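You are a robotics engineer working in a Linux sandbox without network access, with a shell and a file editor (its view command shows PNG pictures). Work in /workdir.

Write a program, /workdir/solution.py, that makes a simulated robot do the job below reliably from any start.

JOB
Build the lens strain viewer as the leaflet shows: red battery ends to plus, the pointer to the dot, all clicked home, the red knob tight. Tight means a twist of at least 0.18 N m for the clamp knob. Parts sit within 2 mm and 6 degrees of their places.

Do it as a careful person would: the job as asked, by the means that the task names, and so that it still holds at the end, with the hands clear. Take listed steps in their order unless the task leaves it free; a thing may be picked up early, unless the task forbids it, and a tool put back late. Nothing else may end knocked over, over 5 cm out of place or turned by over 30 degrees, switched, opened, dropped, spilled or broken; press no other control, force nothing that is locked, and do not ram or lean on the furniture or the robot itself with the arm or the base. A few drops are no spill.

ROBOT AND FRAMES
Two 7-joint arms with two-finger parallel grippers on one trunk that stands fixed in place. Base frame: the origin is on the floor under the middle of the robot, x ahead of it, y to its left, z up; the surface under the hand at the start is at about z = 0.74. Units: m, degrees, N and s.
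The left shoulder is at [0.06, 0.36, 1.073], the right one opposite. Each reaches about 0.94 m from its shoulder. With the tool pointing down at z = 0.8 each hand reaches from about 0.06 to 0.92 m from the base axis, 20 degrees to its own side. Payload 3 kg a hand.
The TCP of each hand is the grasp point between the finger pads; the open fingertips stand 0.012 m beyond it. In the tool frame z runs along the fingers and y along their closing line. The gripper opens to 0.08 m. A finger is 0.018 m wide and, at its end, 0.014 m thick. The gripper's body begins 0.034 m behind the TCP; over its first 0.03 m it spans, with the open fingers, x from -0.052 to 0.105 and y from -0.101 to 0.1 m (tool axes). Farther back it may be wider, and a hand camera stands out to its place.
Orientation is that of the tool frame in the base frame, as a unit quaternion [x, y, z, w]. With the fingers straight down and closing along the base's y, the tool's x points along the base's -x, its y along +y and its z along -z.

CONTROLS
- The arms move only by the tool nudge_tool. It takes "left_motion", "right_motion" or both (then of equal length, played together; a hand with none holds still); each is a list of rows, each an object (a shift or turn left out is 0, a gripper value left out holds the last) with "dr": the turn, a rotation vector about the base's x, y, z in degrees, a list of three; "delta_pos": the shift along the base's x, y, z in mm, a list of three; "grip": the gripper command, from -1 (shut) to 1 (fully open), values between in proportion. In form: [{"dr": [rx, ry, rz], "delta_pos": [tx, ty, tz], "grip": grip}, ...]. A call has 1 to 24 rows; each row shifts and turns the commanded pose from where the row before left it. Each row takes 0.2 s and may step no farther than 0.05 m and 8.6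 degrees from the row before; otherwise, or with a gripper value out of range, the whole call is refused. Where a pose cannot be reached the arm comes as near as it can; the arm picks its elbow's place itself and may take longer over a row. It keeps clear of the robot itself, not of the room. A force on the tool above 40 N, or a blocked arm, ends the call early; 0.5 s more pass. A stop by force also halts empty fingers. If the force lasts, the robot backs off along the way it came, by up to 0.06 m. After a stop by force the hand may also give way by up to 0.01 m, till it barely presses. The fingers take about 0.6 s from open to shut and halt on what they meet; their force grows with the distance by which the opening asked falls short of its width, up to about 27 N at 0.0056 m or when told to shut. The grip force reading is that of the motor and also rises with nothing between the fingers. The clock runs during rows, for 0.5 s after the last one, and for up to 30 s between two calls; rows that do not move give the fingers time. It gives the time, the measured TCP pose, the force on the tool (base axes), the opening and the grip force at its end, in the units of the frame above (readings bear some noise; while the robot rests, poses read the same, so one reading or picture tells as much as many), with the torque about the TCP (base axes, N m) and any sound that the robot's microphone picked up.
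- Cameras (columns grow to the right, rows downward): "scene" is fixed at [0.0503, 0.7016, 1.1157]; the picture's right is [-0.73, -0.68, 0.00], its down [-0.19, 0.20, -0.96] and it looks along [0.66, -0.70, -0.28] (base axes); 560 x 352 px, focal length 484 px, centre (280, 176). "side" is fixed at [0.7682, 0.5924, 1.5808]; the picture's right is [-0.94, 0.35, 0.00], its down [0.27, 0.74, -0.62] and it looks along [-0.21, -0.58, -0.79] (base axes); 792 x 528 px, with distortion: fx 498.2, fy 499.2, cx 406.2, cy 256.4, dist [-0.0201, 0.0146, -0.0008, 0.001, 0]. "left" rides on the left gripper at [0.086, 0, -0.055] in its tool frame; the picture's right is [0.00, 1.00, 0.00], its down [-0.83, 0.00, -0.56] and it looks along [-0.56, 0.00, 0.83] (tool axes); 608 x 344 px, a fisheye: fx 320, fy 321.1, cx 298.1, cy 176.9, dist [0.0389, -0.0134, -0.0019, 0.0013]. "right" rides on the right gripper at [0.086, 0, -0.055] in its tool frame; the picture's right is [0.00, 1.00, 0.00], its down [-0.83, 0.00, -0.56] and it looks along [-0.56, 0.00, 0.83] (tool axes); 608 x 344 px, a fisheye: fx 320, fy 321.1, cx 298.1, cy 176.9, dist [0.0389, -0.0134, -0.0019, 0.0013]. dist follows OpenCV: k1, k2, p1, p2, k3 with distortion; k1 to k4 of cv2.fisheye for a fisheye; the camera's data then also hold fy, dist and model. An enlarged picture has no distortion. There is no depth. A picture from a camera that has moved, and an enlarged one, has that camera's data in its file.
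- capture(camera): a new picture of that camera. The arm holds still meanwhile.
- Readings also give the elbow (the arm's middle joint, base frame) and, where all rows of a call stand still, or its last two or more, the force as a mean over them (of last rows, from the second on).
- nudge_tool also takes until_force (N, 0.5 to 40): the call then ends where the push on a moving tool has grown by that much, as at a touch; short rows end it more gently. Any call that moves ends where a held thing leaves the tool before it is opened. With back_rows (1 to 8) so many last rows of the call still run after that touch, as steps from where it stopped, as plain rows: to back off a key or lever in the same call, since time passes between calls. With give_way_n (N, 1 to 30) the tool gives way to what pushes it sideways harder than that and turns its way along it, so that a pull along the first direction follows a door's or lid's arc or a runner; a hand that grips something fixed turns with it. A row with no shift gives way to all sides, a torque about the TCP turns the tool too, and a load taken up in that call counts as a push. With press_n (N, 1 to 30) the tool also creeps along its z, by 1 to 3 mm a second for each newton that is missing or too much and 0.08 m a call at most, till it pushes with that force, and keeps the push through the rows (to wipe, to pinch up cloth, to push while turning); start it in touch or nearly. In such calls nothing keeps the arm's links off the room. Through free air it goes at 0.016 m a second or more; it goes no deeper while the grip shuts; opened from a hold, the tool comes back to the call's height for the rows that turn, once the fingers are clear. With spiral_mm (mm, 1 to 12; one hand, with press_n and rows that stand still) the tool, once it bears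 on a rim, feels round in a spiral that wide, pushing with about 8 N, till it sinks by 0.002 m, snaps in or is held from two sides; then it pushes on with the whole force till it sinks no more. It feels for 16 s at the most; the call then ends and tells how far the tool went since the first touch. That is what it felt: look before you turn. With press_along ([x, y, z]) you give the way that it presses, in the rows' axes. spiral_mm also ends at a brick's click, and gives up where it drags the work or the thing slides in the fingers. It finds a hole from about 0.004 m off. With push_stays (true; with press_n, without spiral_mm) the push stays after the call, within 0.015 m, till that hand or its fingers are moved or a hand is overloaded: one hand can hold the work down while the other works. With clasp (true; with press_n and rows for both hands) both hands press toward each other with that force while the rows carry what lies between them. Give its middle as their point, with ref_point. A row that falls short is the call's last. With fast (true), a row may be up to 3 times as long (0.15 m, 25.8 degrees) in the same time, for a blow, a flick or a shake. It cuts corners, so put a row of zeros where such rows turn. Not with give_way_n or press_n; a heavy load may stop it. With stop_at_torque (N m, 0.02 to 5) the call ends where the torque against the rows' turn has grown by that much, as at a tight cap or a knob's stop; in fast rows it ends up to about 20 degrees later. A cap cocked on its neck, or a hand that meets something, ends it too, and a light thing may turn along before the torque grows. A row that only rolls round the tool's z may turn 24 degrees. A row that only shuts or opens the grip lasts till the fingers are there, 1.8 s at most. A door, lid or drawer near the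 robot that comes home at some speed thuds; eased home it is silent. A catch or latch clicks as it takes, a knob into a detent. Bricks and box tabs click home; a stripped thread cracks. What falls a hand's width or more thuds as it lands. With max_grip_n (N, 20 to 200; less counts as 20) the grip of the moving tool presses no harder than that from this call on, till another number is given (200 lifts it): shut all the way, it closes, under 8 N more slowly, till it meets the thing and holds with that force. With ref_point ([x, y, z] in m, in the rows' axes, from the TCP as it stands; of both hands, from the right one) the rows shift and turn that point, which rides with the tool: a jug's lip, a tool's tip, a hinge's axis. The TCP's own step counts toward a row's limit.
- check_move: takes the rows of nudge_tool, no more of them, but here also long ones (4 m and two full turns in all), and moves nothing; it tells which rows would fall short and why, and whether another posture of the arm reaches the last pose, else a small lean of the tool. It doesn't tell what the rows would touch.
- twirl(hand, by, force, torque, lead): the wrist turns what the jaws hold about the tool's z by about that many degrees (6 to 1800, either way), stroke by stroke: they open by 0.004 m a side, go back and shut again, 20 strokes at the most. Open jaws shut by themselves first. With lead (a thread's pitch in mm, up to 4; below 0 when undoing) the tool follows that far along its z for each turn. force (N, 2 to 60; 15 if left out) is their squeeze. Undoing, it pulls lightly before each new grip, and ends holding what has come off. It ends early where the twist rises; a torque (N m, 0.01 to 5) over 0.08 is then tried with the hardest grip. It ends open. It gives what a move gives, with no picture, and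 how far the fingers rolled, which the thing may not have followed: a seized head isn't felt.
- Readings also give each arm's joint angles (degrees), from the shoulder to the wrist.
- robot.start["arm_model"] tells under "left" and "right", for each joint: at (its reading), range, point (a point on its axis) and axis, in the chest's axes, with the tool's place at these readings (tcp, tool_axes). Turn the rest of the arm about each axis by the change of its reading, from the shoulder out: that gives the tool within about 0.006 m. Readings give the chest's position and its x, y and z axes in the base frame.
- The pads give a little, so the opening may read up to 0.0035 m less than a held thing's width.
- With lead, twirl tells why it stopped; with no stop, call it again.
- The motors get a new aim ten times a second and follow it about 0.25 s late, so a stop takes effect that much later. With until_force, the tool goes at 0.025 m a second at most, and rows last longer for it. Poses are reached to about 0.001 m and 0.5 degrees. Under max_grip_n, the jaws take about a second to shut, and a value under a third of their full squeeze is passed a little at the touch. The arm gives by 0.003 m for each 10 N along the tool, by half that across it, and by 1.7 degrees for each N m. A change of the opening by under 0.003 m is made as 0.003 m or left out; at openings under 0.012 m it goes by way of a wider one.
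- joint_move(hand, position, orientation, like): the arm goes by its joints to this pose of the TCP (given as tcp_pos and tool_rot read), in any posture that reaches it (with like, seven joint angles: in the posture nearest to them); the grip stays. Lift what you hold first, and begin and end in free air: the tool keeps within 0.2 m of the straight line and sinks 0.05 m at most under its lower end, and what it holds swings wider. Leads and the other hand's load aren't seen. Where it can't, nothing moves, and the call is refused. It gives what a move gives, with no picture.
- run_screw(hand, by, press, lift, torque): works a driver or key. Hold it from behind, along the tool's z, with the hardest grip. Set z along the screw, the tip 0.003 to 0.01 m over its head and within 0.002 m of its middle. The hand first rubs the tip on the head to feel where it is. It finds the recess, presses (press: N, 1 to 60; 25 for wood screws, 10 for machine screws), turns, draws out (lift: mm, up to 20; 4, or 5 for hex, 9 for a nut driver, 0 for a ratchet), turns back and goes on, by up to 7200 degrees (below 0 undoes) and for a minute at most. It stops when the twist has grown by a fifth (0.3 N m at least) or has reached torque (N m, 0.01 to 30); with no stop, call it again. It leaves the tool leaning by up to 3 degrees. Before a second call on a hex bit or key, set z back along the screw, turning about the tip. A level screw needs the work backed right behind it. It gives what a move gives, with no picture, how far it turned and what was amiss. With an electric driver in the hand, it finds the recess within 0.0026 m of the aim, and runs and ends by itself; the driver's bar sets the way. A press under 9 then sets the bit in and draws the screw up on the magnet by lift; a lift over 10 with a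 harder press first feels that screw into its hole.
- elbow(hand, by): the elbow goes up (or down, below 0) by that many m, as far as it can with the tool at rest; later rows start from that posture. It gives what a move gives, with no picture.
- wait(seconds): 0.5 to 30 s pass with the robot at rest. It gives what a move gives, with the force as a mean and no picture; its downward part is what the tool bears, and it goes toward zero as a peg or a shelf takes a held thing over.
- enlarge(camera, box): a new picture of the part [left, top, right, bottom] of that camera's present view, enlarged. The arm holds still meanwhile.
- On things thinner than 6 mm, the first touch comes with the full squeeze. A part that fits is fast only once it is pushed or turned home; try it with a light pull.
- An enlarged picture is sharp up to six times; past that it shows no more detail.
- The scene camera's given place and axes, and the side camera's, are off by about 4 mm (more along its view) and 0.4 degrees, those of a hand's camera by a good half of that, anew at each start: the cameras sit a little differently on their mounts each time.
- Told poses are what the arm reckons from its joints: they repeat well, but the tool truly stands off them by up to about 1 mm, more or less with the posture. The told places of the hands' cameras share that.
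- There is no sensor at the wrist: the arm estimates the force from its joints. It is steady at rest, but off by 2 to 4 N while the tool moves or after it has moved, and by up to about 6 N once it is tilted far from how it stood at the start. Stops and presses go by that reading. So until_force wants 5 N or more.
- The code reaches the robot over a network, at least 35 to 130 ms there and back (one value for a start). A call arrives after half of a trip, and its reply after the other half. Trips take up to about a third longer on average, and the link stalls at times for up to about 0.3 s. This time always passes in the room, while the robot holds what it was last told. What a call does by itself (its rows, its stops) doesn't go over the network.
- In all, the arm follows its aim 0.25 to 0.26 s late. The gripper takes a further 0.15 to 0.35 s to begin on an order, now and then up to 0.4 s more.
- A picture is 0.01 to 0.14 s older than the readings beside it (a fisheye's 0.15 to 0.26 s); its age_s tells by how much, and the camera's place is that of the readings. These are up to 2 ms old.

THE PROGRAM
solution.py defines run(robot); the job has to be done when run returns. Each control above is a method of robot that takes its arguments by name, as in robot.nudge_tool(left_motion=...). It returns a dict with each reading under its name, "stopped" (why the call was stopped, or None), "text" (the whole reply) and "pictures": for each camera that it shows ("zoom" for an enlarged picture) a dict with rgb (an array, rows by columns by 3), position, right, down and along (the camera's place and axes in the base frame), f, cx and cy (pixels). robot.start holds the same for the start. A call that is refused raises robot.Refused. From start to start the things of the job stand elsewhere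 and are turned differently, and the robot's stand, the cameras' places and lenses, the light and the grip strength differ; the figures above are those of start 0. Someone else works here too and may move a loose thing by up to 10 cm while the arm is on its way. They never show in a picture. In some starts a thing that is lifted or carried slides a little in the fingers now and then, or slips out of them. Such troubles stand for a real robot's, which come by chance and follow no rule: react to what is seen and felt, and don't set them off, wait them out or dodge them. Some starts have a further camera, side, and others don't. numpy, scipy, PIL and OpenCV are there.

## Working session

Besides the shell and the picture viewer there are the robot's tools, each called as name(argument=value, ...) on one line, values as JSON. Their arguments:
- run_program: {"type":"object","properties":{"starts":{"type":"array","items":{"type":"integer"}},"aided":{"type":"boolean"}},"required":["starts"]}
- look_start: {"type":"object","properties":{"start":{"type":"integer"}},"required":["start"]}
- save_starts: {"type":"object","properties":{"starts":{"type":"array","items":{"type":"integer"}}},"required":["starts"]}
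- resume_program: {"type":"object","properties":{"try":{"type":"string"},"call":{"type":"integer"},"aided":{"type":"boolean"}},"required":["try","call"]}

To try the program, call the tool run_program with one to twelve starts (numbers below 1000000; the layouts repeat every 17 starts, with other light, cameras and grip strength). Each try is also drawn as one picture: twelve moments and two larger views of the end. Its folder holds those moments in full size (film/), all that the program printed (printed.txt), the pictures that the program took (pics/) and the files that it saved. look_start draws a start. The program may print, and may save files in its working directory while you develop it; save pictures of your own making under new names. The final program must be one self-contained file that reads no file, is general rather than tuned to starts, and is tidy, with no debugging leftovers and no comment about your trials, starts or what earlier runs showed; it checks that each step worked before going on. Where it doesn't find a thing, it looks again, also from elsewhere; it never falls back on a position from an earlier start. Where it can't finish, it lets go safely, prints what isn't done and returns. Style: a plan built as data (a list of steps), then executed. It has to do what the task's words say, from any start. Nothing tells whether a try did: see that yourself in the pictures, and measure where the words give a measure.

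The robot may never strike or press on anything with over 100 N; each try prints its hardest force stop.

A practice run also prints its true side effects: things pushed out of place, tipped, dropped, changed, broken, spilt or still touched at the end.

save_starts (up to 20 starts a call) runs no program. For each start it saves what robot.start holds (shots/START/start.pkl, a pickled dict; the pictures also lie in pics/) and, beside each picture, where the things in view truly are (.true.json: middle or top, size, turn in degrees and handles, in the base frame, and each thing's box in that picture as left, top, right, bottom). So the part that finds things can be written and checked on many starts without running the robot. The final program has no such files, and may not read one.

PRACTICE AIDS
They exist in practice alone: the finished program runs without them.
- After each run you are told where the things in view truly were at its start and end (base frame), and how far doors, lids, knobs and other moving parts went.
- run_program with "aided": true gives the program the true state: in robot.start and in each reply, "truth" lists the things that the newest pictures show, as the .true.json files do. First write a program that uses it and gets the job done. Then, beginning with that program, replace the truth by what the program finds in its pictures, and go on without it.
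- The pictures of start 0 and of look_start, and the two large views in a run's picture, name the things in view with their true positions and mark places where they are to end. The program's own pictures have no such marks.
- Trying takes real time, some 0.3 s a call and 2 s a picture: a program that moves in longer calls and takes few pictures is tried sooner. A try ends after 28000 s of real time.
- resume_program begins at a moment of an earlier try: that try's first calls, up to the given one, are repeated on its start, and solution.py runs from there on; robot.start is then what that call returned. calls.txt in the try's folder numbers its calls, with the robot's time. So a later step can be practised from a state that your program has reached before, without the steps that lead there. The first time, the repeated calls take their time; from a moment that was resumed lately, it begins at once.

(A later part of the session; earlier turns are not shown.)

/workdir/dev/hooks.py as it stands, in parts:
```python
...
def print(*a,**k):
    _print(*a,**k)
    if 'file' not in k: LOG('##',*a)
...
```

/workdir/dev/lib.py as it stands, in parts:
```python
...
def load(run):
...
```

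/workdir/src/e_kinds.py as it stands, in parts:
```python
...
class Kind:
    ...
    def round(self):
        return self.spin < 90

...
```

run_program(starts=[212,213,214,215,216,217])

```text
start 212: the program ran to its end; ended at 1373 s after 825 calls; force stops 1, the hardest at 40 N; side effects: none; picture: runs/048_start212/film.png
truly, at the start (base frame, m): diffuser cup middle [0.5, -0.228, 0.766], turned -151.0 degrees; teal filter ring middle [0.678, -0.387, 0.758], turned 148.0 degrees; filter arm middle [0.654, 0.303, 0.771], turned -90.0 degrees; yellow filter ring middle [0.496, -0.342, 0.761], turned 0.0 degrees; eyepiece middle [0.593, -0.37, 0.766], turned 167.0 degrees; battery middle [0.517, 0.164, 0.759], turned -41.0 degrees; battery middle [0.596, 0.18, 0.759], turned -66.0 degrees; battery cover middle [0.563, 0.311, 0.761], turned -90.0 degrees; lamp module middle [0.771, -0.21, 0.751], turned -159.0 degrees; square column middle [0.649, 0.181, 0.821], turned -90.0 degrees; clamp knob middle [0.602, -0.265, 0.759], turned -118.0 degrees; dimmer knob middle [0.668, -0.254, 0.76], turned -24.0 degrees; left strain viewer parts board middle [0.579, 0.261, 0.755], turned -90.0 degrees; viewer housing middle [0.629, 0.005, 0.764], turned -90.0 degrees; right strain viewer parts board middle [0.595, -0.279, 0.75], turned -93.0 degrees
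truly, at the end (base frame, m): diffuser cup middle [0.658, 0.005, 0.792], turned -152.0 degrees; teal filter ring middle [0.658, 0.005, 0.804], turned 148.0 degrees; filter arm middle [0.657, 0.032, 0.87], turned -90.0 degrees; yellow filter ring middle [0.657, 0.005, 0.87], turned 0.0 degrees; eyepiece middle [0.657, 0.006, 0.886], turned 168.0 degrees; battery middle [0.589, -0.024, 0.766], turned -90.0 degrees; battery middle [0.589, 0.034, 0.766], turned -90.0 degrees; battery cover middle [0.589, 0.005, 0.783], turned -90.0 degrees; lamp module middle [0.657, 0.004, 0.79], turned -90.0 degrees; square column middle [0.658, 0.073, 0.829], turned 0.0 degrees; clamp knob middle [0.658, 0.073, 0.89], turned -116.0 degrees; dimmer knob middle [0.659, -0.061, 0.786], turned -90.0 degrees
battery 1: it is no longer where it was
battery 1: it does not go into its seat
battery 1: built in
battery 2: built in
cover: built in
dimmer knob: built in
lamp: built in
diffuser cup: built in
teal ring: built in
column: built in
filter arm: built in
clamp knob: built in
yellow ring: built in
eyepiece: built in

start 213: the program ran to its end; ended at 921 s after 541 calls; force stops 0; side effects: none; picture: runs/048_start213/film.png
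truly, at the start (base frame, m): diffuser cup middle [0.436, -0.214, 0.766], turned -91.0 degrees; teal filter ring middle [0.454, -0.339, 0.758], turned -135.0 degrees; filter arm middle [0.617, 0.314, 0.771], turned -92.0 degrees; yellow filter ring middle [0.55, -0.387, 0.758], turned -177.0 degrees; eyepiece middle [0.576, -0.187, 0.766], turned -7.0 degrees; battery middle [0.421, 0.364, 0.759], turned 147.0 degrees; battery middle [0.516, 0.182, 0.759], turned -178.0 degrees; battery cover middle [0.526, 0.273, 0.761], turned -101.0 degrees; lamp module middle [0.654, -0.35, 0.763], turned 135.0 degrees; square column middle [0.608, 0.192, 0.821], turned -92.0 degrees; clamp knob middle [0.502, -0.193, 0.759], turned 171.0 degrees; dimmer knob middle [0.651, -0.213, 0.76], turned -105.0 degrees; right strain viewer parts board middle [0.55, -0.254, 0.75], turned -91.0 degrees; viewer housing middle [0.579, 0.005, 0.764], turned -90.0 degrees; left strain viewer parts board middle [0.541, 0.274, 0.755], turned -92.0 degrees; strain viewer leaflet middle [0.882, -0.069, 0.873], turned -106.0 degrees
truly, at the end (base frame, m): diffuser cup middle [0.609, 0.006, 0.792], turned -89.0 degrees; teal filter ring middle [0.609, 0.006, 0.804], turned -164.0 degrees; filter arm middle [0.609, 0.033, 0.87], turned -90.0 degrees; yellow filter ring middle [0.609, 0.006, 0.87], turned 138.0 degrees; eyepiece middle [0.609, 0.006, 0.886], turned -7.0 degrees; battery middle [0.541, 0.034, 0.767], turned -90.0 degrees; battery middle [0.541, -0.024, 0.766], turned -90.0 degrees; battery cover middle [0.541, 0.005, 0.783], turned -90.0 degrees; lamp module middle [0.609, 0.005, 0.79], turned 90.0 degrees; square column middle [0.609, 0.073, 0.829], turned -90.0 degrees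; clamp knob middle [0.609, 0.073, 0.89], turned -173.0 degrees; dimmer knob middle [0.611, -0.061, 0.786], turned -90.0 degrees
battery 1: built in
battery 2: built in
cover: built in
dimmer knob: built in
lamp: built in
diffuser cup: built in
teal ring: built in
column: built in
filter arm: built in
clamp knob: built in
yellow ring: built in
eyepiece: built in

start 214: the program ran to its end; ended at 1238 s after 741 calls; force stops 0; side effects: none; picture: runs/048_start214/film.png
truly, at the start (base frame, m): diffuser cup middle [0.358, -0.37, 0.76], turned 88.0 degrees; teal filter ring middle [0.38, -0.442, 0.758], turned 70.0 degrees; filter arm middle [0.561, 0.255, 0.771], turned -92.0 degrees; yellow filter ring middle [0.621, -0.404, 0.761], turned 4.0 degrees; eyepiece middle [0.521, -0.413, 0.766], turned -16.0 degrees; battery middle [0.378, 0.18, 0.759], turned 43.0 degrees; battery middle [0.461, 0.093, 0.759], turned 147.0 degrees; battery cover middle [0.472, 0.266, 0.761], turned -92.0 degrees; lamp module middle [0.487, -0.199, 0.753], turned 31.0 degrees; square column middle [0.553, 0.134, 0.821], turned -92.0 degrees; clamp knob middle [0.405, -0.242, 0.75], turned 4.0 degrees; dimmer knob middle [0.485, -0.504, 0.76], turned 60.0 degrees; left strain viewer parts board middle [0.485, 0.216, 0.755], turned -92.0 degrees; viewer housing middle [0.529, -0.095, 0.764], turned -90.0 degrees; right strain viewer parts board middle [0.503, -0.381, 0.75], turned -91.0 degrees; strain viewer leaflet middle [0.813, -0.085, 0.873], turned -75.0 degrees
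truly, at the end (base frame, m): diffuser cup middle [0.559, -0.095, 0.792], turned 160.0 degrees; teal filter ring middle [0.559, -0.095, 0.804], turned 69.0 degrees; filter arm middle [0.56, -0.067, 0.87], turned -90.0 degrees; yellow filter ring middle [0.56, -0.094, 0.87], turned 4.0 degrees; eyepiece middle [0.56, -0.094, 0.886], turned -16.0 degrees; battery middle [0.492, -0.065, 0.766], turned -90.0 degrees; battery middle [0.492, -0.123, 0.767], turned -90.0 degrees; battery cover middle [0.492, -0.094, 0.783], turned -90.0 degrees; lamp module middle [0.56, -0.094, 0.791], turned -90.0 degrees; square column middle [0.56, -0.026, 0.829], turned -90.0 degrees; clamp knob middle [0.56, -0.026, 0.89], turned -49.0 degrees; dimmer knob middle [0.561, -0.16, 0.786], turned -91.0 degrees
battery 1: built in
battery 2: the left arm was stopped: stopped (left hand): the held thing left the tool; the commanded pose is now the measured one
battery 2: built in
cover: built in
dimmer knob: built in
lamp: built in
diffuser cup: built in
teal ring: built in
column: built in
filter arm: built in
clamp knob: built in
yellow ring: built in
eyepiece: built in

start 215: the program ran to its end; ended at 1055 s after 603 calls; force stops 0; side effects: none; picture: runs/048_start215/film.png
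truly, at the start (base frame, m): diffuser cup middle [0.637, -0.206, 0.766], turned -147.0 degrees; teal filter ring middle [0.541, -0.228, 0.758], turned 174.0 degrees; filter arm middle [0.64, 0.332, 0.771], turned -84.0 degrees; yellow filter ring middle [0.683, -0.327, 0.761], turned -122.0 degrees; eyepiece middle [0.534, -0.379, 0.766], turned -163.0 degrees; battery middle [0.541, 0.386, 0.759], turned 9.0 degrees; battery middle [0.703, 0.159, 0.755], turned -95.0 degrees; battery cover middle [0.48, 0.171, 0.761], turned 173.0 degrees; lamp module middle [0.572, -0.161, 0.763], turned -162.0 degrees; square column middle [0.647, 0.21, 0.821], turned -84.0 degrees; clamp knob middle [0.721, -0.206, 0.759], turned -175.0 degrees; dimmer knob middle [0.647, -0.407, 0.752], turned 178.0 degrees; left strain viewer parts board middle [0.57, 0.283, 0.755], turned -84.0 degrees; right strain viewer parts board middle [0.611, -0.269, 0.75], turned -92.0 degrees; viewer housing middle [0.629, 0.005, 0.764], turned -90.0 degrees
truly, at the end (base frame, m): diffuser cup middle [0.659, 0.005, 0.792], turned -148.0 degrees; teal filter ring middle [0.658, 0.005, 0.804], turned 155.0 degrees; filter arm middle [0.659, 0.033, 0.87], turned -90.0 degrees; yellow filter ring middle [0.66, 0.006, 0.87], turned -127.0 degrees; eyepiece middle [0.659, 0.006, 0.886], turned -162.0 degrees; battery middle [0.591, 0.035, 0.766], turned -90.0 degrees; battery middle [0.59, -0.023, 0.766], turned -91.0 degrees; battery cover middle [0.591, 0.006, 0.783], turned 90.0 degrees; lamp module middle [0.659, 0.005, 0.79], turned -91.0 degrees; square column middle [0.659, 0.073, 0.829], turned 0.0 degrees; clamp knob middle [0.659, 0.073, 0.89], turned -177.0 degrees; dimmer knob middle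 [0.66, -0.061, 0.786], turned -90.0 degrees
battery 1: built in
battery 2: built in
cover: built in
dimmer knob: built in
lamp: built in
diffuser cup: built in
teal ring: built in
column: built in
filter arm: built in
clamp knob: built in
yellow ring: built in
eyepiece: built in

start 216: the program ran to its end; ended at 1128 s after 684 calls; force stops 0; side effects: none; picture: runs/048_start216/film.png
truly, at the start (base frame, m): diffuser cup middle [0.586, -0.086, 0.762], turned 61.0 degrees; teal filter ring middle [0.648, -0.248, 0.758], turned 133.0 degrees; filter arm middle [0.609, 0.368, 0.771], turned -102.0 degrees; yellow filter ring middle [0.546, -0.18, 0.761], turned -90.0 degrees; eyepiece middle [0.409, -0.268, 0.76], turned -22.0 degrees; battery middle [0.442, 0.435, 0.759], turned 14.0 degrees; battery middle [0.456, 0.237, 0.759], turned -52.0 degrees; battery cover middle [0.523, 0.395, 0.761], turned -102.0 degrees; lamp module middle [0.478, -0.249, 0.763], turned -116.0 degrees; square column middle [0.579, 0.25, 0.821], turned -102.0 degrees; clamp knob middle [0.685, -0.156, 0.75], turned 39.0 degrees; dimmer knob middle [0.432, -0.183, 0.76], turned -72.0 degrees; right strain viewer parts board middle [0.549, -0.225, 0.75], turned -90.0 degrees; left strain viewer parts board middle [0.527, 0.343, 0.755], turned -102.0 degrees; viewer housing middle [0.579, 0.055, 0.764], turned -90.0 degrees
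truly, at the end (base frame, m): diffuser cup middle [0.613, 0.06, 0.792], turned 2.0 degrees; teal filter ring middle [0.613, 0.059, 0.804], turned 138.0 degrees; filter arm middle [0.612, 0.088, 0.87], turned -89.0 degrees; yellow filter ring middle [0.612, 0.061, 0.87], turned -89.0 degrees; eyepiece middle [0.612, 0.061, 0.886], turned 26.0 degrees; battery middle [0.544, 0.088, 0.767], turned -89.0 degrees; battery middle [0.545, 0.031, 0.766], turned -89.0 degrees; battery cover middle [0.545, 0.059, 0.783], turned -89.0 degrees; lamp module middle [0.613, 0.06, 0.791], turned -89.0 degrees; square column middle [0.611, 0.128, 0.829], turned -89.0 degrees; clamp knob middle [0.611, 0.128, 0.89], turned 63.0 degrees; dimmer knob middle [0.616, -0.006, 0.786], turned -89.0 degrees
battery 1: built in
battery 2: the left arm was stopped: stopped (left hand): the held thing left the tool; the commanded pose is now the measured one
battery 2: built in
cover: built in
dimmer knob: built in
lamp: built in
diffuser cup: built in
teal ring: it is no longer where it was
teal ring: built in
column: built in
filter arm: the column did not stay in its place
filter arm: built in
clamp knob: built in
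yellow ring: built in
eyepiece: built in

start 217: the program ran to its end; ended at 1018 s after 592 calls; force stops 0; side effects: none; picture: runs/048_start217/film.png
truly, at the start (base frame, m): diffuser cup middle [0.409, -0.288, 0.766], turned -69.0 degrees; teal filter ring middle [0.519, -0.318, 0.758], turned 79.0 degrees; filter arm middle [0.513, 0.372, 0.771], turned -96.0 degrees; yellow filter ring middle [0.451, -0.194, 0.761], turned 26.0 degrees; eyepiece middle [0.571, -0.149, 0.76], turned -90.0 degrees; battery middle [0.557, 0.23, 0.747], turned 86.0 degrees; battery middle [0.443, 0.247, 0.759], turned 34.0 degrees; battery cover middle [0.317, 0.282, 0.761], turned -28.0 degrees; lamp module middle [0.345, -0.16, 0.764], turned -80.0 degrees; square column middle [0.494, 0.252, 0.821], turned -96.0 degrees; clamp knob middle [0.432, -0.107, 0.759], turned 40.0 degrees; dimmer knob middle [0.404, -0.35, 0.76], turned 177.0 degrees; right strain viewer parts board middle [0.444, -0.229, 0.75], turned -80.0 degrees; left strain viewer parts board middle [0.434, 0.339, 0.755], turned -96.0 degrees; strain viewer leaflet middle [0.719, -0.006, 0.873], turned -94.0 degrees; viewer housing middle [0.479, 0.055, 0.764], turned -90.0 degrees
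truly, at the end (base frame, m): diffuser cup middle [0.51, 0.055, 0.792], turned -68.0 degrees; teal filter ring middle [0.51, 0.055, 0.804], turned 78.0 degrees; filter arm middle [0.51, 0.083, 0.87], turned -90.0 degrees; yellow filter ring middle [0.51, 0.056, 0.87], turned 23.0 degrees; eyepiece middle [0.51, 0.056, 0.886], turned -55.0 degrees; battery middle [0.442, 0.084, 0.767], turned -90.0 degrees; battery middle [0.441, 0.027, 0.766], turned -90.0 degrees; battery cover middle [0.441, 0.056, 0.783], turned -90.0 degrees; lamp module middle [0.509, 0.055, 0.79], turned -90.0 degrees; square column middle [0.51, 0.123, 0.829], turned -90.0 degrees; clamp knob middle [0.51, 0.123, 0.89], turned 56.0 degrees; dimmer knob middle [0.511, -0.011, 0.786], turned -90.0 degrees
battery 1: built in
battery 2: built in
cover: built in
dimmer knob: built in
lamp: built in
diffuser cup: built in
teal ring: built in
column: built in
filter arm: built in
clamp knob: built in
yellow ring: built in
eyepiece: built in
```

```bash
cd /workdir; ls runs/048_start212; grep -n -i -E "force|stopp" runs/048_start212/calls.txt | grep -v -i "until_force" | head; sed -n 1,3p runs/048_start212/calls.txt | cut -c1-300; cat runs/048_start212/printed.txt | head -20
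```

```text
calls.txt
film
film.png
pics
printed.txt
solution.py
1 1.2 s joint_move
2 2.0 s nudge_tool
3 4.1 s joint_move
battery 1: it is no longer where it was
battery 1: it does not go into its seat
battery 1: built in
battery 2: built in
cover: built in
dimmer knob: built in
lamp: built in
diffuser cup: built in
teal ring: built in
column: built in
filter arm: built in
clamp knob: built in
yellow ring: built in
eyepiece: built in
```

View /workdir/runs/048_start216/film.png

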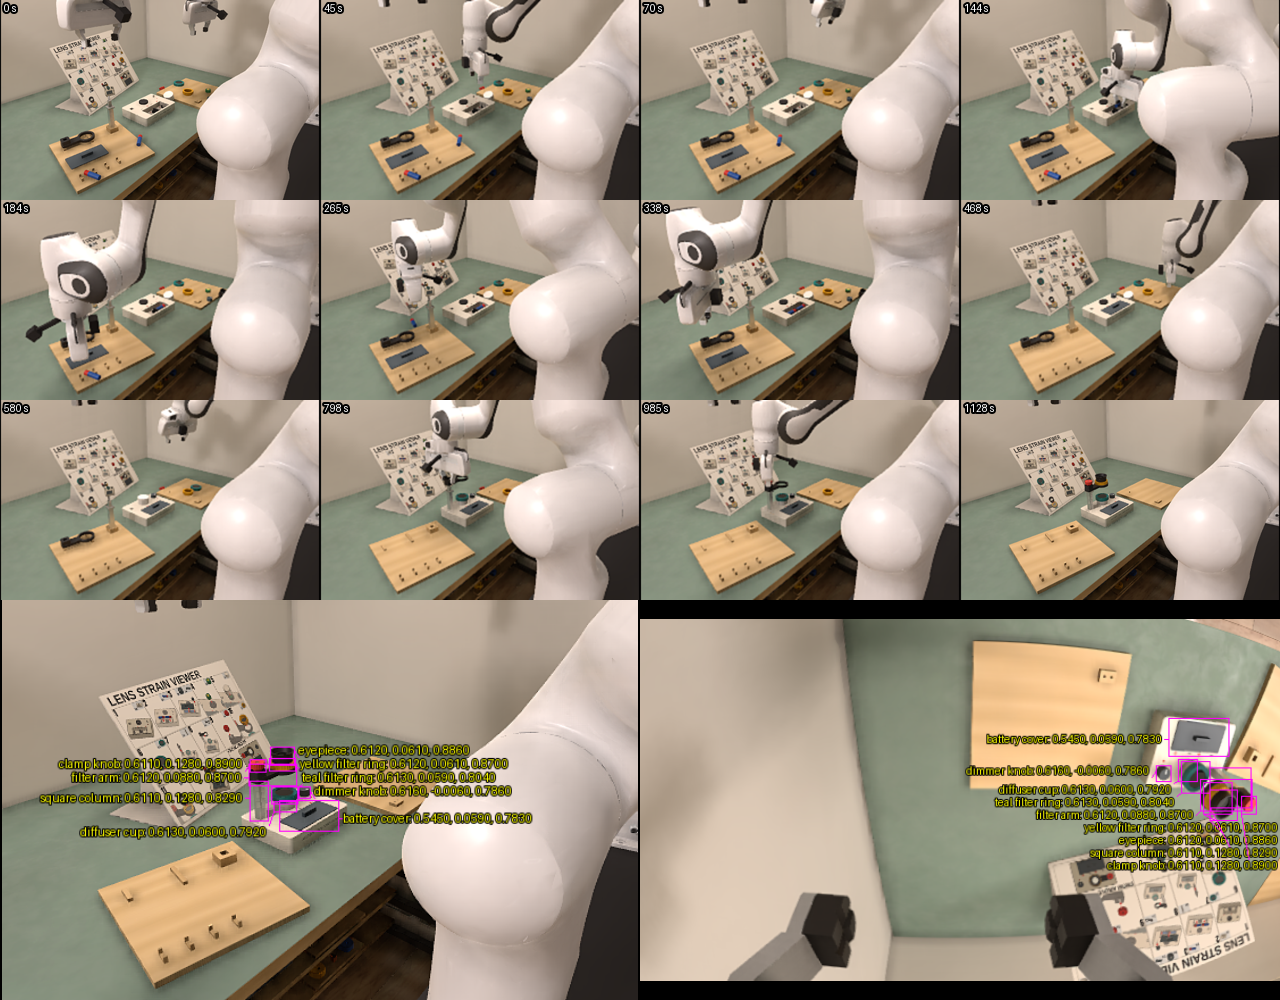

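```bash
cd /workdir && cat dev/mont.py; awk '{print $4}' runs/048_start216/calls.txt | sort | uniq -c; grep -n twirl runs/048_start216/calls.txt | head -2; ls runs/048_start216/pics | grep png | tail -45 | tr '\n' ' '; python - <<'E'
import json,glob,numpy as np
for f in sorted(glob.glob('/workdir/runs/048_start216/pics/*.json'))[-42:-14]:
    j=json.load(open(f)); print(f.split('/')[-1],np.round(np.array(j['position'])*1000), round(j['f']))
E
```

```text
import cv2,numpy as np,sys
def mont(files,out,cols=3,size=500,rot=False,label=True):
    ims=[]
    for f in files:
        im=cv2.imread(f) if isinstance(f,str) else f
        if rot: im=im[::-1,::-1]
        s=size/max(im.shape[:2]); im=cv2.resize(im,None,fx=s,fy=s,interpolation=cv2.INTER_AREA if s<1 else cv2.INTER_CUBIC)
        ims.append(im)
        if label and isinstance(f,str): cv2.putText(im,f.split('/')[-1][:-4],(3,14),0,0.45,(0,255,255),1)
    H=max(i.shape[0] for i in ims); W=max(i.shape[1] for i in ims)
    rows=(len(ims)+cols-1)//cols
    o=np.zeros((rows*H,cols*W,3),np.uint8)
    for k,im in enumerate(ims): o[k//cols*H:k//cols*H+im.shape[0],k%cols*W:k%cols*W+im.shape[1]]=im
    cv2.imwrite(out,o)
if __name__=='__main__':
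    mont(sys.argv[4:],sys.argv[1],int(sys.argv[2]),abs(int(sys.argv[3])),rot=int(sys.argv[3])<0)
    128 enlarge
    103 joint_move
    450 nudge_tool
      3 twirl
611:611 921.6 s twirl
612:612 985.5 s twirl
478_zoom.png 484_zoom.png 487_zoom.png 492_zoom.png 500_zoom.png 503_zoom.png 504_zoom.png 519_zoom.png 524_zoom.png 527_zoom.png 531_zoom.png 539_zoom.png 542_zoom.png 545_zoom.png 546_zoom.png 570_zoom.png 579_zoom.png 582_zoom.png 585_zoom.png 589_zoom.png 602_zoom.png 605_zoom.png 606_zoom.png 618_zoom.png 624_zoom.png 627_zoom.png 632_zoom.png 646_zoom.png 649_zoom.png 650_zoom.png 664_zoom.png 667_zoom.png 671_zoom.png 675_zoom.png 685_zoom.png 688_zoom.png 689_zoom.png 697_zoom.png 701_zoom.png 704_zoom.png 708_zoom.png 718_zoom.png 721_zoom.png 722_zoom.png 732_zoom.png 492_zoom.json [495. 267. 961.] 592
500_zoom.json [ 524.  123. 1005.] 483
503_zoom.json [523. 124. 957.] 483
504_zoom.json [524. 124. 957.] 664
519_zoom.json [524. 123. 962.] 547
524_zoom.json [515. 290. 950.] 795
527_zoom.json [588. 488. 950.] 796
531_zoom.json [635. 491. 877.] 690
539_zoom.json [ 610.  208. 1018.] 652
542_zoom.json [610. 208. 982.] 615
545_zoom.json [610. 219. 965.] 627
546_zoom.json [610. 219. 965.] 449
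570_zoom.json [610. 218. 952.] 427
579_zoom.json [ 632.  203. 1087.] 797
582_zoom.json [ 704.    4. 1086.] 797
585_zoom.json [ 763.  137. 1051.] 795
589_zoom.json [ 606.  178. 1028.] 727
602_zoom.json [ 610.  207. 1019.] 651
605_zoom.json [612. 212. 983.] 615
606_zoom.json [612. 212. 983.] 479
618_zoom.json [610. 213. 967.] 642
624_zoom.json [ 597. -189.  889.] 1230
627_zoom.json [ 759. -217.  889.] 1232
632_zoom.json [ 636. -157.  886.] 1519
646_zoom.json [ 553.   66. 1032.] 552
649_zoom.json [553.  67. 983.] 1169
650_zoom.json [553.  67. 983.] 405
664_zoom.json [615.  42. 989.] 1245
```

```bash
cd /workdir && p=runs/048_start216/pics; python dev/mont.py pics/m.png 4 380 $p/531_zoom.png $p/542_zoom.png $p/545_zoom.png $p/546_zoom.png $p/570_zoom.png $p/579_zoom.png $p/605_zoom.png $p/606_zoom.png; sed -n 488,545p runs/048_start216/calls.txt | tr '\n' ';'
```

```text
488 695.6 s enlarge;489 698.4 s nudge_tool;490 699.6 s nudge_tool;491 700.5 s nudge_tool;492 702.5 s nudge_tool;493 704.0 s nudge_tool;494 706.4 s joint_move;495 707.9 s nudge_tool;496 708.0 s enlarge;497 710.2 s nudge_tool;498 711.0 s nudge_tool;499 711.0 s enlarge;500 714.6 s nudge_tool;501 715.3 s nudge_tool;502 715.4 s enlarge;503 718.0 s enlarge;504 720.2 s nudge_tool;505 721.0 s nudge_tool;506 721.7 s nudge_tool;507 722.5 s nudge_tool;508 723.2 s nudge_tool;509 724.0 s nudge_tool;510 725.9 s nudge_tool;511 726.8 s nudge_tool;512 728.2 s nudge_tool;513 729.5 s nudge_tool;514 730.9 s nudge_tool;515 732.2 s nudge_tool;516 733.6 s nudge_tool;517 734.9 s nudge_tool;518 736.3 s nudge_tool;519 737.7 s nudge_tool;520 739.0 s nudge_tool;521 740.4 s nudge_tool;522 741.7 s nudge_tool;523 743.1 s nudge_tool;524 745.0 s nudge_tool;525 747.2 s nudge_tool;526 747.3 s enlarge;527 748.5 s nudge_tool;528 750.2 s nudge_tool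;529 751.4 s nudge_tool;530 753.3 s nudge_tool;531 755.3 s nudge_tool;532 756.6 s joint_move;533 757.3 s nudge_tool;534 757.4 s enlarge;535 760.9 s joint_move;536 761.6 s nudge_tool;537 761.7 s enlarge;538 766.0 s joint_move;539 766.8 s nudge_tool;540 766.9 s enlarge;541 770.9 s nudge_tool;542 773.9 s joint_move;543 774.7 s nudge_tool;544 774.7 s enlarge;545 775.7 s nudge_tool;
```

View /workdir/pics/m.png

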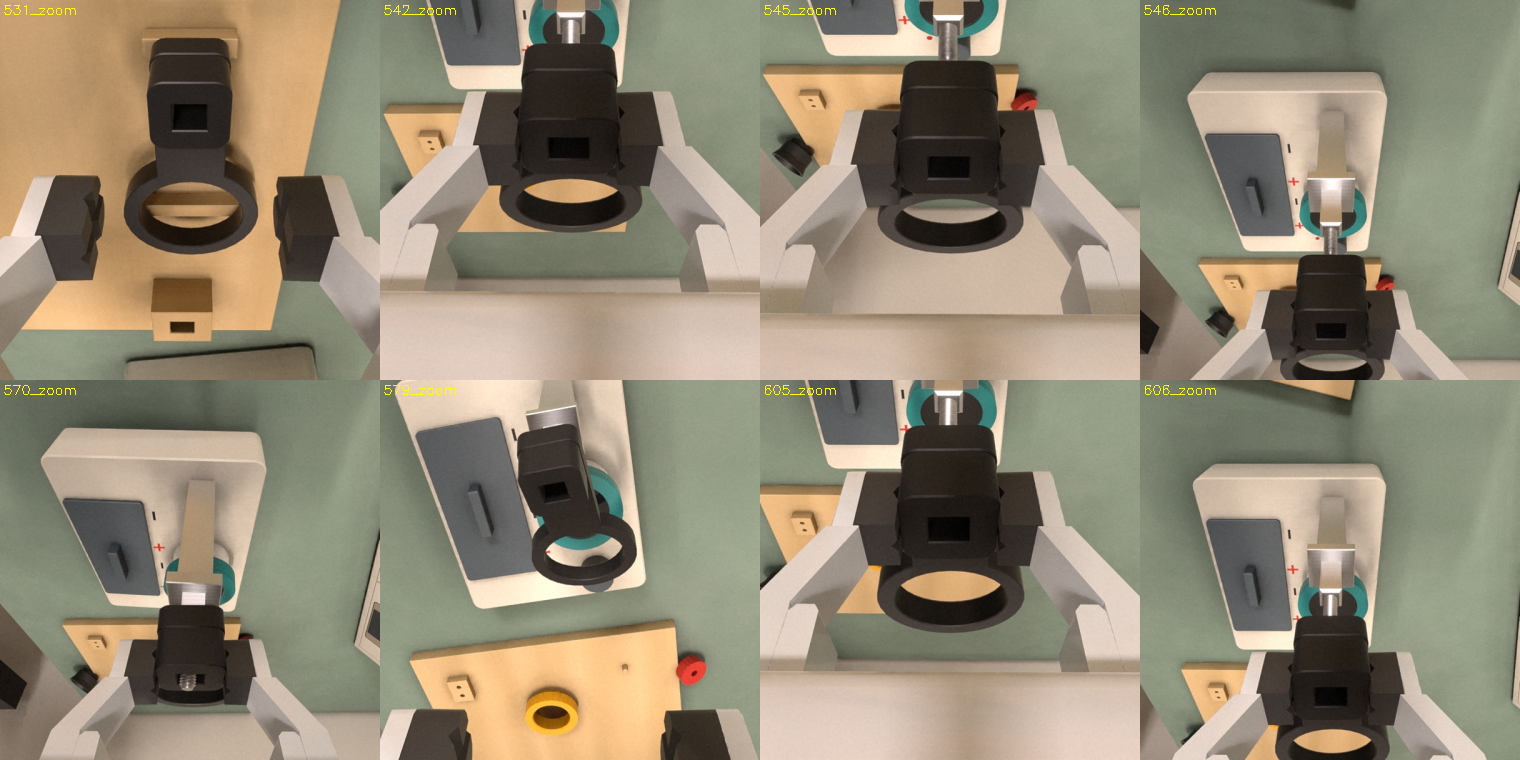

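```bash
cd /workdir && python - <<'E'
import json,glob,numpy as np
for f in sorted(glob.glob('/workdir/runs/048_start212/pics/*zoom.json'))[16:62]:
    j=json.load(open(f)); print(f.split('/')[-1][:3],np.round(np.array(j['position'])*1000).astype(int), round(j['f']),end=' | ')
E
```

```text
069 [422 129 908] 1021 | 073 [535 264 909] 1024 | 078 [452 220 862] 983 | 082 [439 229 908] 1022 | 086 [612 199 908] 1023 | 090 [540 297 880] 1021 | 095 [436 229 862] 983 | 104 [592  63 908] 282 | 108 [590  62 860] 784 | 111 [591  56 866] 771 | 115 [590  50 861] 713 | 116 [590  50 861] 356 | 137 [591  50 833] 707 | 140 [590  49 859] 349 | 143 [590  50 860] 704 | 144 [590  50 860] 354 | 180 [590  50 832] 704 | 182 [590  50 857] 346 | 185 [590  50 859] 702 | 186 [590  50 859] 351 | 220 [590  50 832] 704 | 222 [590  51 856] 348 | 225 [589  53 857] 700 | 226 [589  53 857] 352 | 259 [589  51 830] 702 | 262 [590  52 855] 347 | 267 [428  21 829] 700 | 281 [ 464 -133  906] 1040 | 284 [576   1 906] 1044 | 289 [542 -94 851] 1016 | 298 [ 588 -110  910] 366 | 301 [ 588 -111  861] 809 | 302 [ 588 -111  861] 390 | 327 [ 587 -112  861] 892 | 334 [518 246 907] 1022 | 339 [545  92 907] 1018 | 346 [553 276 823] 913 | 357 [407 163 794] 791 | 368 [415 204 860] 1019 | 371 [578 122 890] 1022 | 376 [420 148 851] 988 | 390 [591 120 908] 353 | 393 [590 119 860] 784 | 394 [590 119 860] 379 | 419 [590 120 862] 858 | 423 [540 436 947] 721 | 
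```

```bash
cd /workdir && p=runs/048_start212/pics; python dev/mont.py pics/m.png 4 380 $p/095_zoom.png $p/108_zoom.png $p/111_zoom.png $p/115_zoom.png $p/137_zoom.png $p/140_zoom.png $p/180_zoom.png $p/259_zoom.png $p/267_zoom.png $p/289_zoom.png $p/301_zoom.png $p/327_zoom.png
```

```text
(no output)
```

View /workdir/pics/m.png

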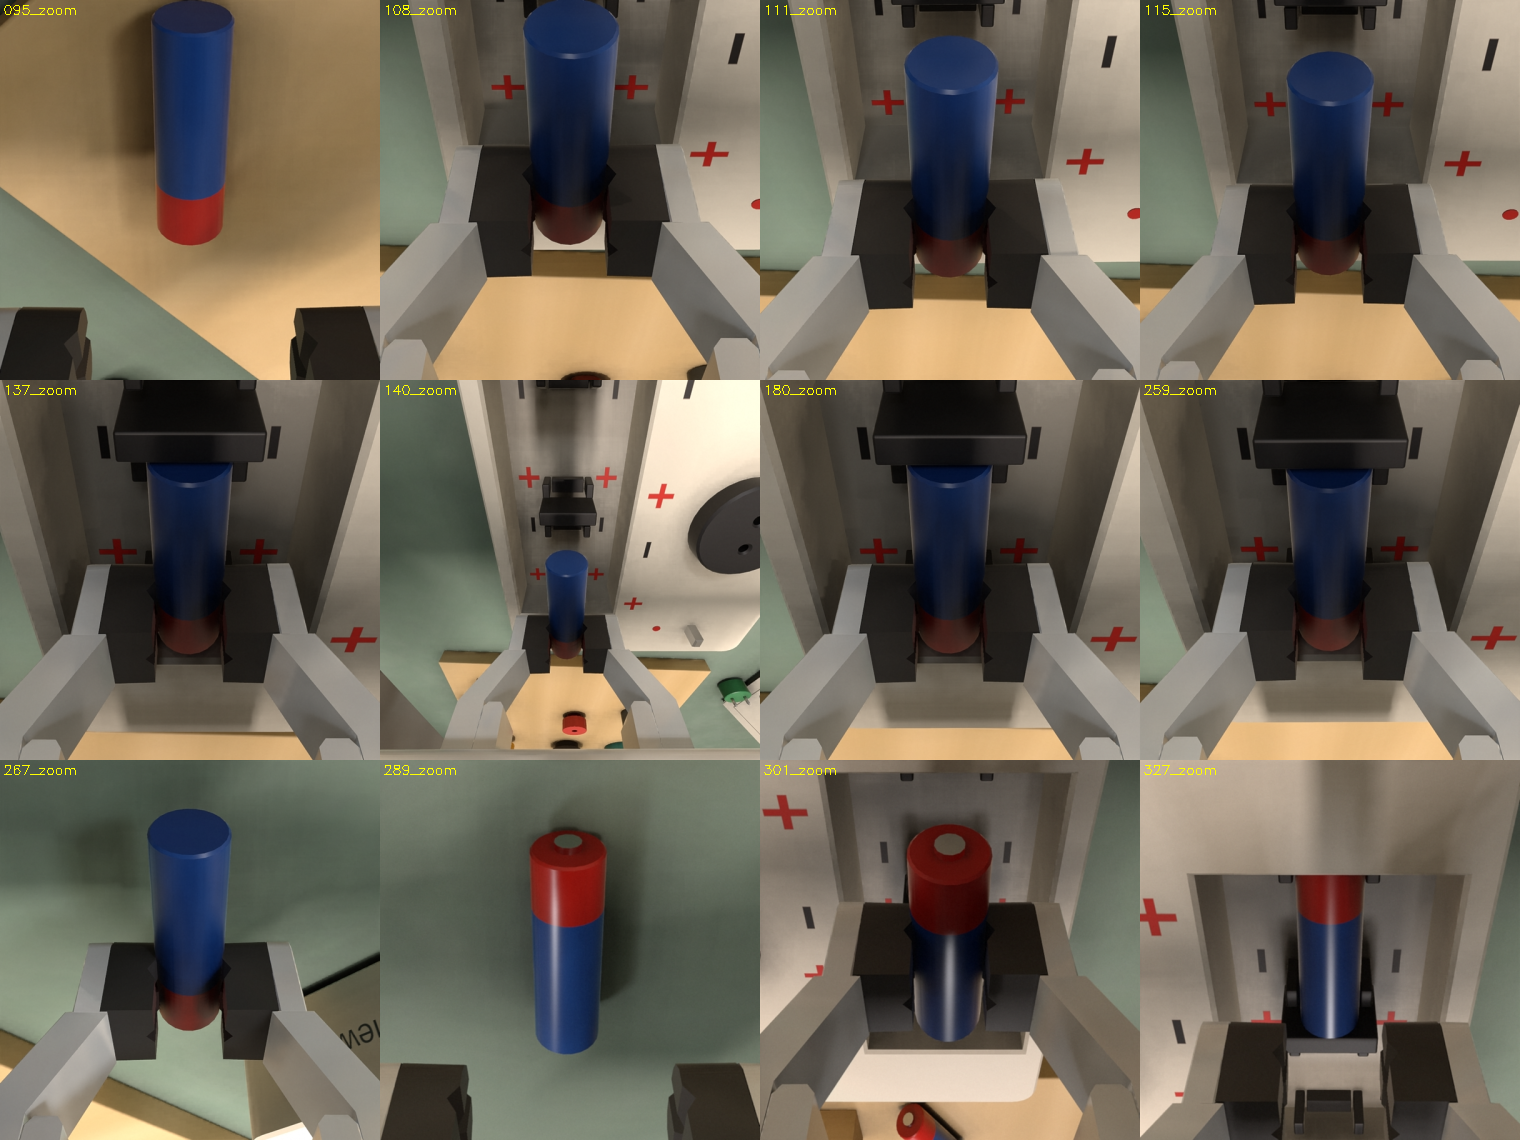

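run_program(starts=[218,219,220,221,222,223])

```text
start 218: the program ran to its end; ended at 1164 s after 726 calls; force stops 0; side effects: none; picture: runs/049_start218/film.png
truly, at the start (base frame, m): diffuser cup middle [0.561, -0.241, 0.766], turned -11.0 degrees; teal filter ring middle [0.476, -0.447, 0.758], turned 124.0 degrees; filter arm middle [0.604, 0.316, 0.771], turned -84.0 degrees; yellow filter ring middle [0.549, -0.327, 0.761], turned -50.0 degrees; eyepiece middle [0.561, -0.465, 0.76], turned 66.0 degrees; battery middle [0.469, 0.17, 0.759], turned 161.0 degrees; battery middle [0.654, 0.156, 0.759], turned -174.0 degrees; battery cover middle [0.493, 0.313, 0.761], turned -49.0 degrees; lamp module middle [0.427, -0.221, 0.763], turned 146.0 degrees; square column middle [0.612, 0.194, 0.821], turned -84.0 degrees; clamp knob middle [0.676, -0.198, 0.754], turned -86.0 degrees; dimmer knob middle [0.683, -0.278, 0.752], turned -84.0 degrees; right strain viewer parts board middle [0.547, -0.327, 0.75], turned -85.0 degrees; left strain viewer parts board middle [0.534, 0.266, 0.755], turned -84.0 degrees; viewer housing middle [0.579, -0.045, 0.764], turned -90.0 degrees; strain viewer leaflet middle [0.803, -0.011, 0.873], turned -91.0 degrees
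truly, at the end (base frame, m): diffuser cup middle [0.609, -0.043, 0.792], turned -5.0 degrees; teal filter ring middle [0.609, -0.043, 0.804], turned 107.0 degrees; filter arm middle [0.609, -0.016, 0.87], turned -91.0 degrees; yellow filter ring middle [0.609, -0.043, 0.87], turned -51.0 degrees; eyepiece middle [0.609, -0.044, 0.886], turned 18.0 degrees; battery middle [0.54, -0.071, 0.767], turned -91.0 degrees; battery middle [0.541, -0.014, 0.766], turned -91.0 degrees; battery cover middle [0.541, -0.043, 0.783], turned -91.0 degrees; lamp module middle [0.609, -0.044, 0.79], turned 89.0 degrees; square column middle [0.61, 0.024, 0.829], turned -1.0 degrees; clamp knob middle [0.61, 0.024, 0.89], turned 38.0 degrees; dimmer knob middle [0.609, -0.11, 0.786], turned -91.0 degrees
battery 1: built in
battery 2: built in
cover: built in
dimmer knob: built in
lamp: built in
diffuser cup: built in
teal ring: built in
column: built in
filter arm: built in
clamp knob: built in
yellow ring: built in
eyepiece: built in

start 219: the program ran to its end; ended at 1117 s after 657 calls; force stops 0; side effects: none; picture: runs/049_start219/film.png
truly, at the start (base frame, m): diffuser cup middle [0.489, -0.202, 0.766], turned 102.0 degrees; teal filter ring middle [0.467, -0.317, 0.756], turned -93.0 degrees; filter arm middle [0.655, 0.381, 0.771], turned -88.0 degrees; yellow filter ring middle [0.71, -0.093, 0.757], turned -88.0 degrees; eyepiece middle [0.669, -0.274, 0.766], turned -44.0 degrees; battery middle [0.705, 0.275, 0.759], turned 171.0 degrees; battery middle [0.493, 0.228, 0.759], turned -28.0 degrees; battery cover middle [0.559, 0.412, 0.761], turned -111.0 degrees; lamp module middle [0.713, -0.196, 0.763], turned 19.0 degrees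; square column middle [0.654, 0.259, 0.821], turned -88.0 degrees; clamp knob middle [0.634, -0.108, 0.759], turned -72.0 degrees; dimmer knob middle [0.735, -0.285, 0.753], turned 45.0 degrees; right strain viewer parts board middle [0.599, -0.225, 0.75], turned -90.0 degrees; viewer housing middle [0.629, 0.055, 0.764], turned -90.0 degrees; left strain viewer parts board middle [0.581, 0.336, 0.755], turned -88.0 degrees
truly, at the end (base frame, m): diffuser cup middle [0.658, 0.055, 0.792], turned 111.0 degrees; teal filter ring middle [0.658, 0.055, 0.804], turned -50.0 degrees; filter arm middle [0.658, 0.082, 0.87], turned -90.0 degrees; yellow filter ring middle [0.658, 0.056, 0.87], turned -122.0 degrees; eyepiece middle [0.658, 0.055, 0.886], turned -38.0 degrees; battery middle [0.589, 0.027, 0.767], turned -91.0 degrees; battery middle [0.59, 0.084, 0.767], turned -90.0 degrees; battery cover middle [0.589, 0.056, 0.783], turned -90.0 degrees; lamp module middle [0.657, 0.054, 0.79], turned 89.0 degrees; square column middle [0.658, 0.123, 0.829], turned 0.0 degrees; clamp knob middle [0.658, 0.123, 0.89], turned -85.0 degrees; dimmer knob middle [0.659, -0.011, 0.786], turned -89.0 degrees
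battery 1: built in
battery 2: built in
cover: it is no longer where it was
cover: built in
dimmer knob: built in
lamp: built in
diffuser cup: built in
teal ring: built in
column: built in
filter arm: built in
clamp knob: built in
yellow ring: built in
eyepiece: built in

start 220: the program ran to its end; ended at 1176 s after 687 calls; force stops 0; side effects: none; picture: runs/049_start220/film.png
truly, at the start (base frame, m): diffuser cup middle [0.685, -0.373, 0.766], turned 72.0 degrees; teal filter ring middle [0.542, -0.146, 0.758], turned -68.0 degrees; filter arm middle [0.648, 0.316, 0.771], turned -92.0 degrees; yellow filter ring middle [0.543, -0.289, 0.761], turned 55.0 degrees; eyepiece middle [0.608, -0.382, 0.766], turned -123.0 degrees; battery middle [0.548, 0.188, 0.759], turned -11.0 degrees; battery middle [0.467, 0.23, 0.759], turned 159.0 degrees; battery cover middle [0.566, 0.368, 0.761], turned 89.0 degrees; lamp module middle [0.754, -0.27, 0.753], turned -52.0 degrees; square column middle [0.639, 0.194, 0.821], turned -92.0 degrees; clamp knob middle [0.465, -0.206, 0.753], turned 127.0 degrees; dimmer knob middle [0.462, -0.273, 0.753], turned -158.0 degrees; viewer housing middle [0.629, 0.005, 0.764], turned -90.0 degrees; left strain viewer parts board middle [0.572, 0.277, 0.755], turned -92.0 degrees; right strain viewer parts board middle [0.599, -0.275, 0.75], turned -90.0 degrees; strain viewer leaflet middle [0.939, -0.064, 0.873], turned -75.0 degrees
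truly, at the end (base frame, m): diffuser cup middle [0.66, 0.007, 0.792], turned 71.0 degrees; teal filter ring middle [0.66, 0.007, 0.804], turned -116.0 degrees; filter arm middle [0.66, 0.034, 0.87], turned -90.0 degrees; yellow filter ring middle [0.66, 0.007, 0.87], turned 52.0 degrees; eyepiece middle [0.661, 0.007, 0.886], turned -113.0 degrees; battery middle [0.591, -0.022, 0.766], turned -90.0 degrees; battery middle [0.591, 0.035, 0.766], turned -90.0 degrees; battery cover middle [0.591, 0.006, 0.783], turned 90.0 degrees; lamp module middle [0.659, 0.007, 0.79], turned 90.0 degrees; square column middle [0.66, 0.074, 0.829], turned -90.0 degrees; clamp knob middle [0.66, 0.074, 0.89], turned 9.0 degrees; dimmer knob middle [0.661, -0.06, 0.786], turned -90.0 degrees
battery 1: built in
battery 2: it is no longer where it was
battery 2: built in
cover: built in
dimmer knob: built in
lamp: built in
diffuser cup: built in
teal ring: built in
column: built in
filter arm: built in
clamp knob: built in
yellow ring: built in
eyepiece: built in

start 221: the program ran to its end; ended at 1153 s after 679 calls; force stops 0; side effects: none; picture: runs/049_start221/film.png
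truly, at the start (base frame, m): diffuser cup middle [0.573, -0.337, 0.766], turned 91.0 degrees; teal filter ring middle [0.618, -0.41, 0.757], turned 25.0 degrees; filter arm middle [0.724, 0.327, 0.771], turned -90.0 degrees; yellow filter ring middle [0.768, -0.153, 0.757], turned -171.0 degrees; eyepiece middle [0.738, -0.425, 0.762], turned 6.0 degrees; battery middle [0.496, 0.246, 0.747], turned -68.0 degrees; battery middle [0.527, 0.183, 0.759], turned -126.0 degrees; battery cover middle [0.625, 0.266, 0.761], turned 72.0 degrees; lamp module middle [0.814, -0.254, 0.751], turned -55.0 degrees; square column middle [0.719, 0.205, 0.821], turned -90.0 degrees; clamp knob middle [0.673, -0.139, 0.75], turned 157.0 degrees; dimmer knob middle [0.643, -0.341, 0.76], turned -157.0 degrees; right strain viewer parts board middle [0.645, -0.278, 0.75], turned -85.0 degrees; left strain viewer parts board middle [0.649, 0.285, 0.755], turned -90.0 degrees; viewer housing middle [0.679, 0.005, 0.764], turned -90.0 degrees
truly, at the end (base frame, m): diffuser cup middle [0.709, 0.007, 0.792], turned 83.0 degrees; teal filter ring middle [0.709, 0.007, 0.804], turned -22.0 degrees; filter arm middle [0.709, 0.034, 0.87], turned -91.0 degrees; yellow filter ring middle [0.709, 0.007, 0.87], turned -146.0 degrees; eyepiece middle [0.709, 0.006, 0.886], turned -165.0 degrees; battery middle [0.641, 0.036, 0.767], turned -90.0 degrees; battery middle [0.641, -0.022, 0.766], turned -90.0 degrees; battery cover middle [0.641, 0.007, 0.783], turned 89.0 degrees; lamp module middle [0.709, 0.007, 0.79], turned 90.0 degrees; square column middle [0.709, 0.075, 0.829], turned -91.0 degrees; clamp knob middle [0.709, 0.075, 0.89], turned 109.0 degrees; dimmer knob middle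 [0.711, -0.059, 0.786], turned -91.0 degrees
battery 1: built in
battery 2: it is no longer where it was
battery 2: built in
cover: built in
dimmer knob: built in
lamp: built in
diffuser cup: built in
teal ring: built in
column: built in
filter arm: built in
clamp knob: built in
yellow ring: built in
eyepiece: built in

start 222: the program ran to its end; ended at 1032 s after 608 calls; force stops 0; side effects: viewer column is still touched; picture: runs/049_start222/film.png
truly, at the start (base frame, m): diffuser cup middle [0.459, -0.328, 0.761], turned -111.0 degrees; teal filter ring middle [0.566, -0.407, 0.756], turned -48.0 degrees; filter arm middle [0.674, 0.327, 0.771], turned -90.0 degrees; yellow filter ring middle [0.476, -0.198, 0.761], turned 21.0 degrees; eyepiece middle [0.672, -0.314, 0.766], turned 33.0 degrees; battery middle [0.661, 0.478, 0.747], turned -167.0 degrees; battery middle [0.612, 0.119, 0.747], turned -52.0 degrees; battery cover middle [0.468, 0.42, 0.757], turned -167.0 degrees; lamp module middle [0.663, -0.472, 0.751], turned -85.0 degrees; square column middle [0.669, 0.205, 0.821], turned -90.0 degrees; clamp knob middle [0.599, -0.171, 0.759], turned -160.0 degrees; dimmer knob middle [0.542, -0.212, 0.76], turned 66.0 degrees; right strain viewer parts board middle [0.599, -0.275, 0.75], turned -90.0 degrees; left strain viewer parts board middle [0.599, 0.285, 0.755], turned -90.0 degrees; viewer housing middle [0.629, 0.005, 0.764], turned -90.0 degrees
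truly, at the end (base frame, m): diffuser cup middle [0.657, 0.005, 0.792], turned -69.0 degrees; teal filter ring middle [0.658, 0.005, 0.804], turned -96.0 degrees; filter arm middle [0.674, 0.327, 0.771], turned -90.0 degrees; yellow filter ring middle [0.476, -0.198, 0.761], turned 21.0 degrees; eyepiece middle [0.672, -0.314, 0.766], turned 33.0 degrees; battery middle [0.589, 0.034, 0.766], turned -91.0 degrees; battery middle [0.589, -0.023, 0.767], turned -90.0 degrees; battery cover middle [0.589, 0.006, 0.783], turned 90.0 degrees; lamp module middle [0.657, 0.005, 0.79], turned -91.0 degrees; square column middle [0.455, 0.379, 1.135], turned -11.0 degrees; clamp knob middle [0.599, -0.171, 0.759], turned -160.0 degrees; dimmer knob middle [0.658, -0.061, 0.786], turned -91.0 degrees
battery 1: built in
battery 2: built in
cover: built in
dimmer knob: built in
lamp: built in
diffuser cup: built in
teal ring: built in
column: the column slipped out of the fingers
column: the column is nowhere in sight
Not done: column, filter arm, clamp knob, yellow ring, eyepiece

start 223: the program ran to its end; ended at 1164 s after 670 calls; force stops 0; side effects: none; picture: runs/049_start223/film.png
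truly, at the start (base frame, m): diffuser cup middle [0.484, -0.28, 0.766], turned -83.0 degrees; teal filter ring middle [0.684, -0.302, 0.758], turned 110.0 degrees; filter arm middle [0.629, 0.385, 0.771], turned -81.0 degrees; yellow filter ring middle [0.466, -0.152, 0.758], turned -170.0 degrees; eyepiece middle [0.559, -0.331, 0.766], turned -139.0 degrees; battery middle [0.468, 0.324, 0.759], turned -6.0 degrees; battery middle [0.502, 0.216, 0.759], turned 44.0 degrees; battery cover middle [0.528, 0.452, 0.761], turned 84.0 degrees; lamp module middle [0.72, -0.161, 0.763], turned -149.0 degrees; square column middle [0.642, 0.264, 0.821], turned -81.0 degrees; clamp knob middle [0.638, -0.119, 0.759], turned -112.0 degrees; dimmer knob middle [0.543, -0.122, 0.76], turned 76.0 degrees; left strain viewer parts board middle [0.561, 0.332, 0.755], turned -81.0 degrees; viewer housing middle [0.629, 0.055, 0.764], turned -90.0 degrees; right strain viewer parts board middle [0.588, -0.221, 0.75], turned -101.0 degrees; strain viewer leaflet middle [0.915, 0.104, 0.873], turned -72.0 degrees
truly, at the end (base frame, m): diffuser cup middle [0.656, 0.056, 0.792], turned -76.0 degrees; teal filter ring middle [0.656, 0.056, 0.804], turned 112.0 degrees; filter arm middle [0.655, 0.083, 0.87], turned -88.0 degrees; yellow filter ring middle [0.657, 0.056, 0.87], turned 67.0 degrees; eyepiece middle [0.657, 0.055, 0.886], turned -137.0 degrees; battery middle [0.587, 0.082, 0.767], turned -88.0 degrees; battery middle [0.588, 0.025, 0.767], turned -88.0 degrees; battery cover middle [0.588, 0.053, 0.783], turned 92.0 degrees; lamp module middle [0.655, 0.056, 0.79], turned -88.0 degrees; square column middle [0.653, 0.123, 0.829], turned -88.0 degrees; clamp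 knob middle [0.653, 0.123, 0.89], turned -122.0 degrees; dimmer knob middle [0.659, -0.011, 0.786], turned -88.0 degrees
battery 1: built in
battery 2: built in
cover: built in
dimmer knob: built in
lamp: built in
diffuser cup: built in
teal ring: built in
column: built in
filter arm: built in
clamp knob: built in
yellow ring: built in
eyepiece: built in
```

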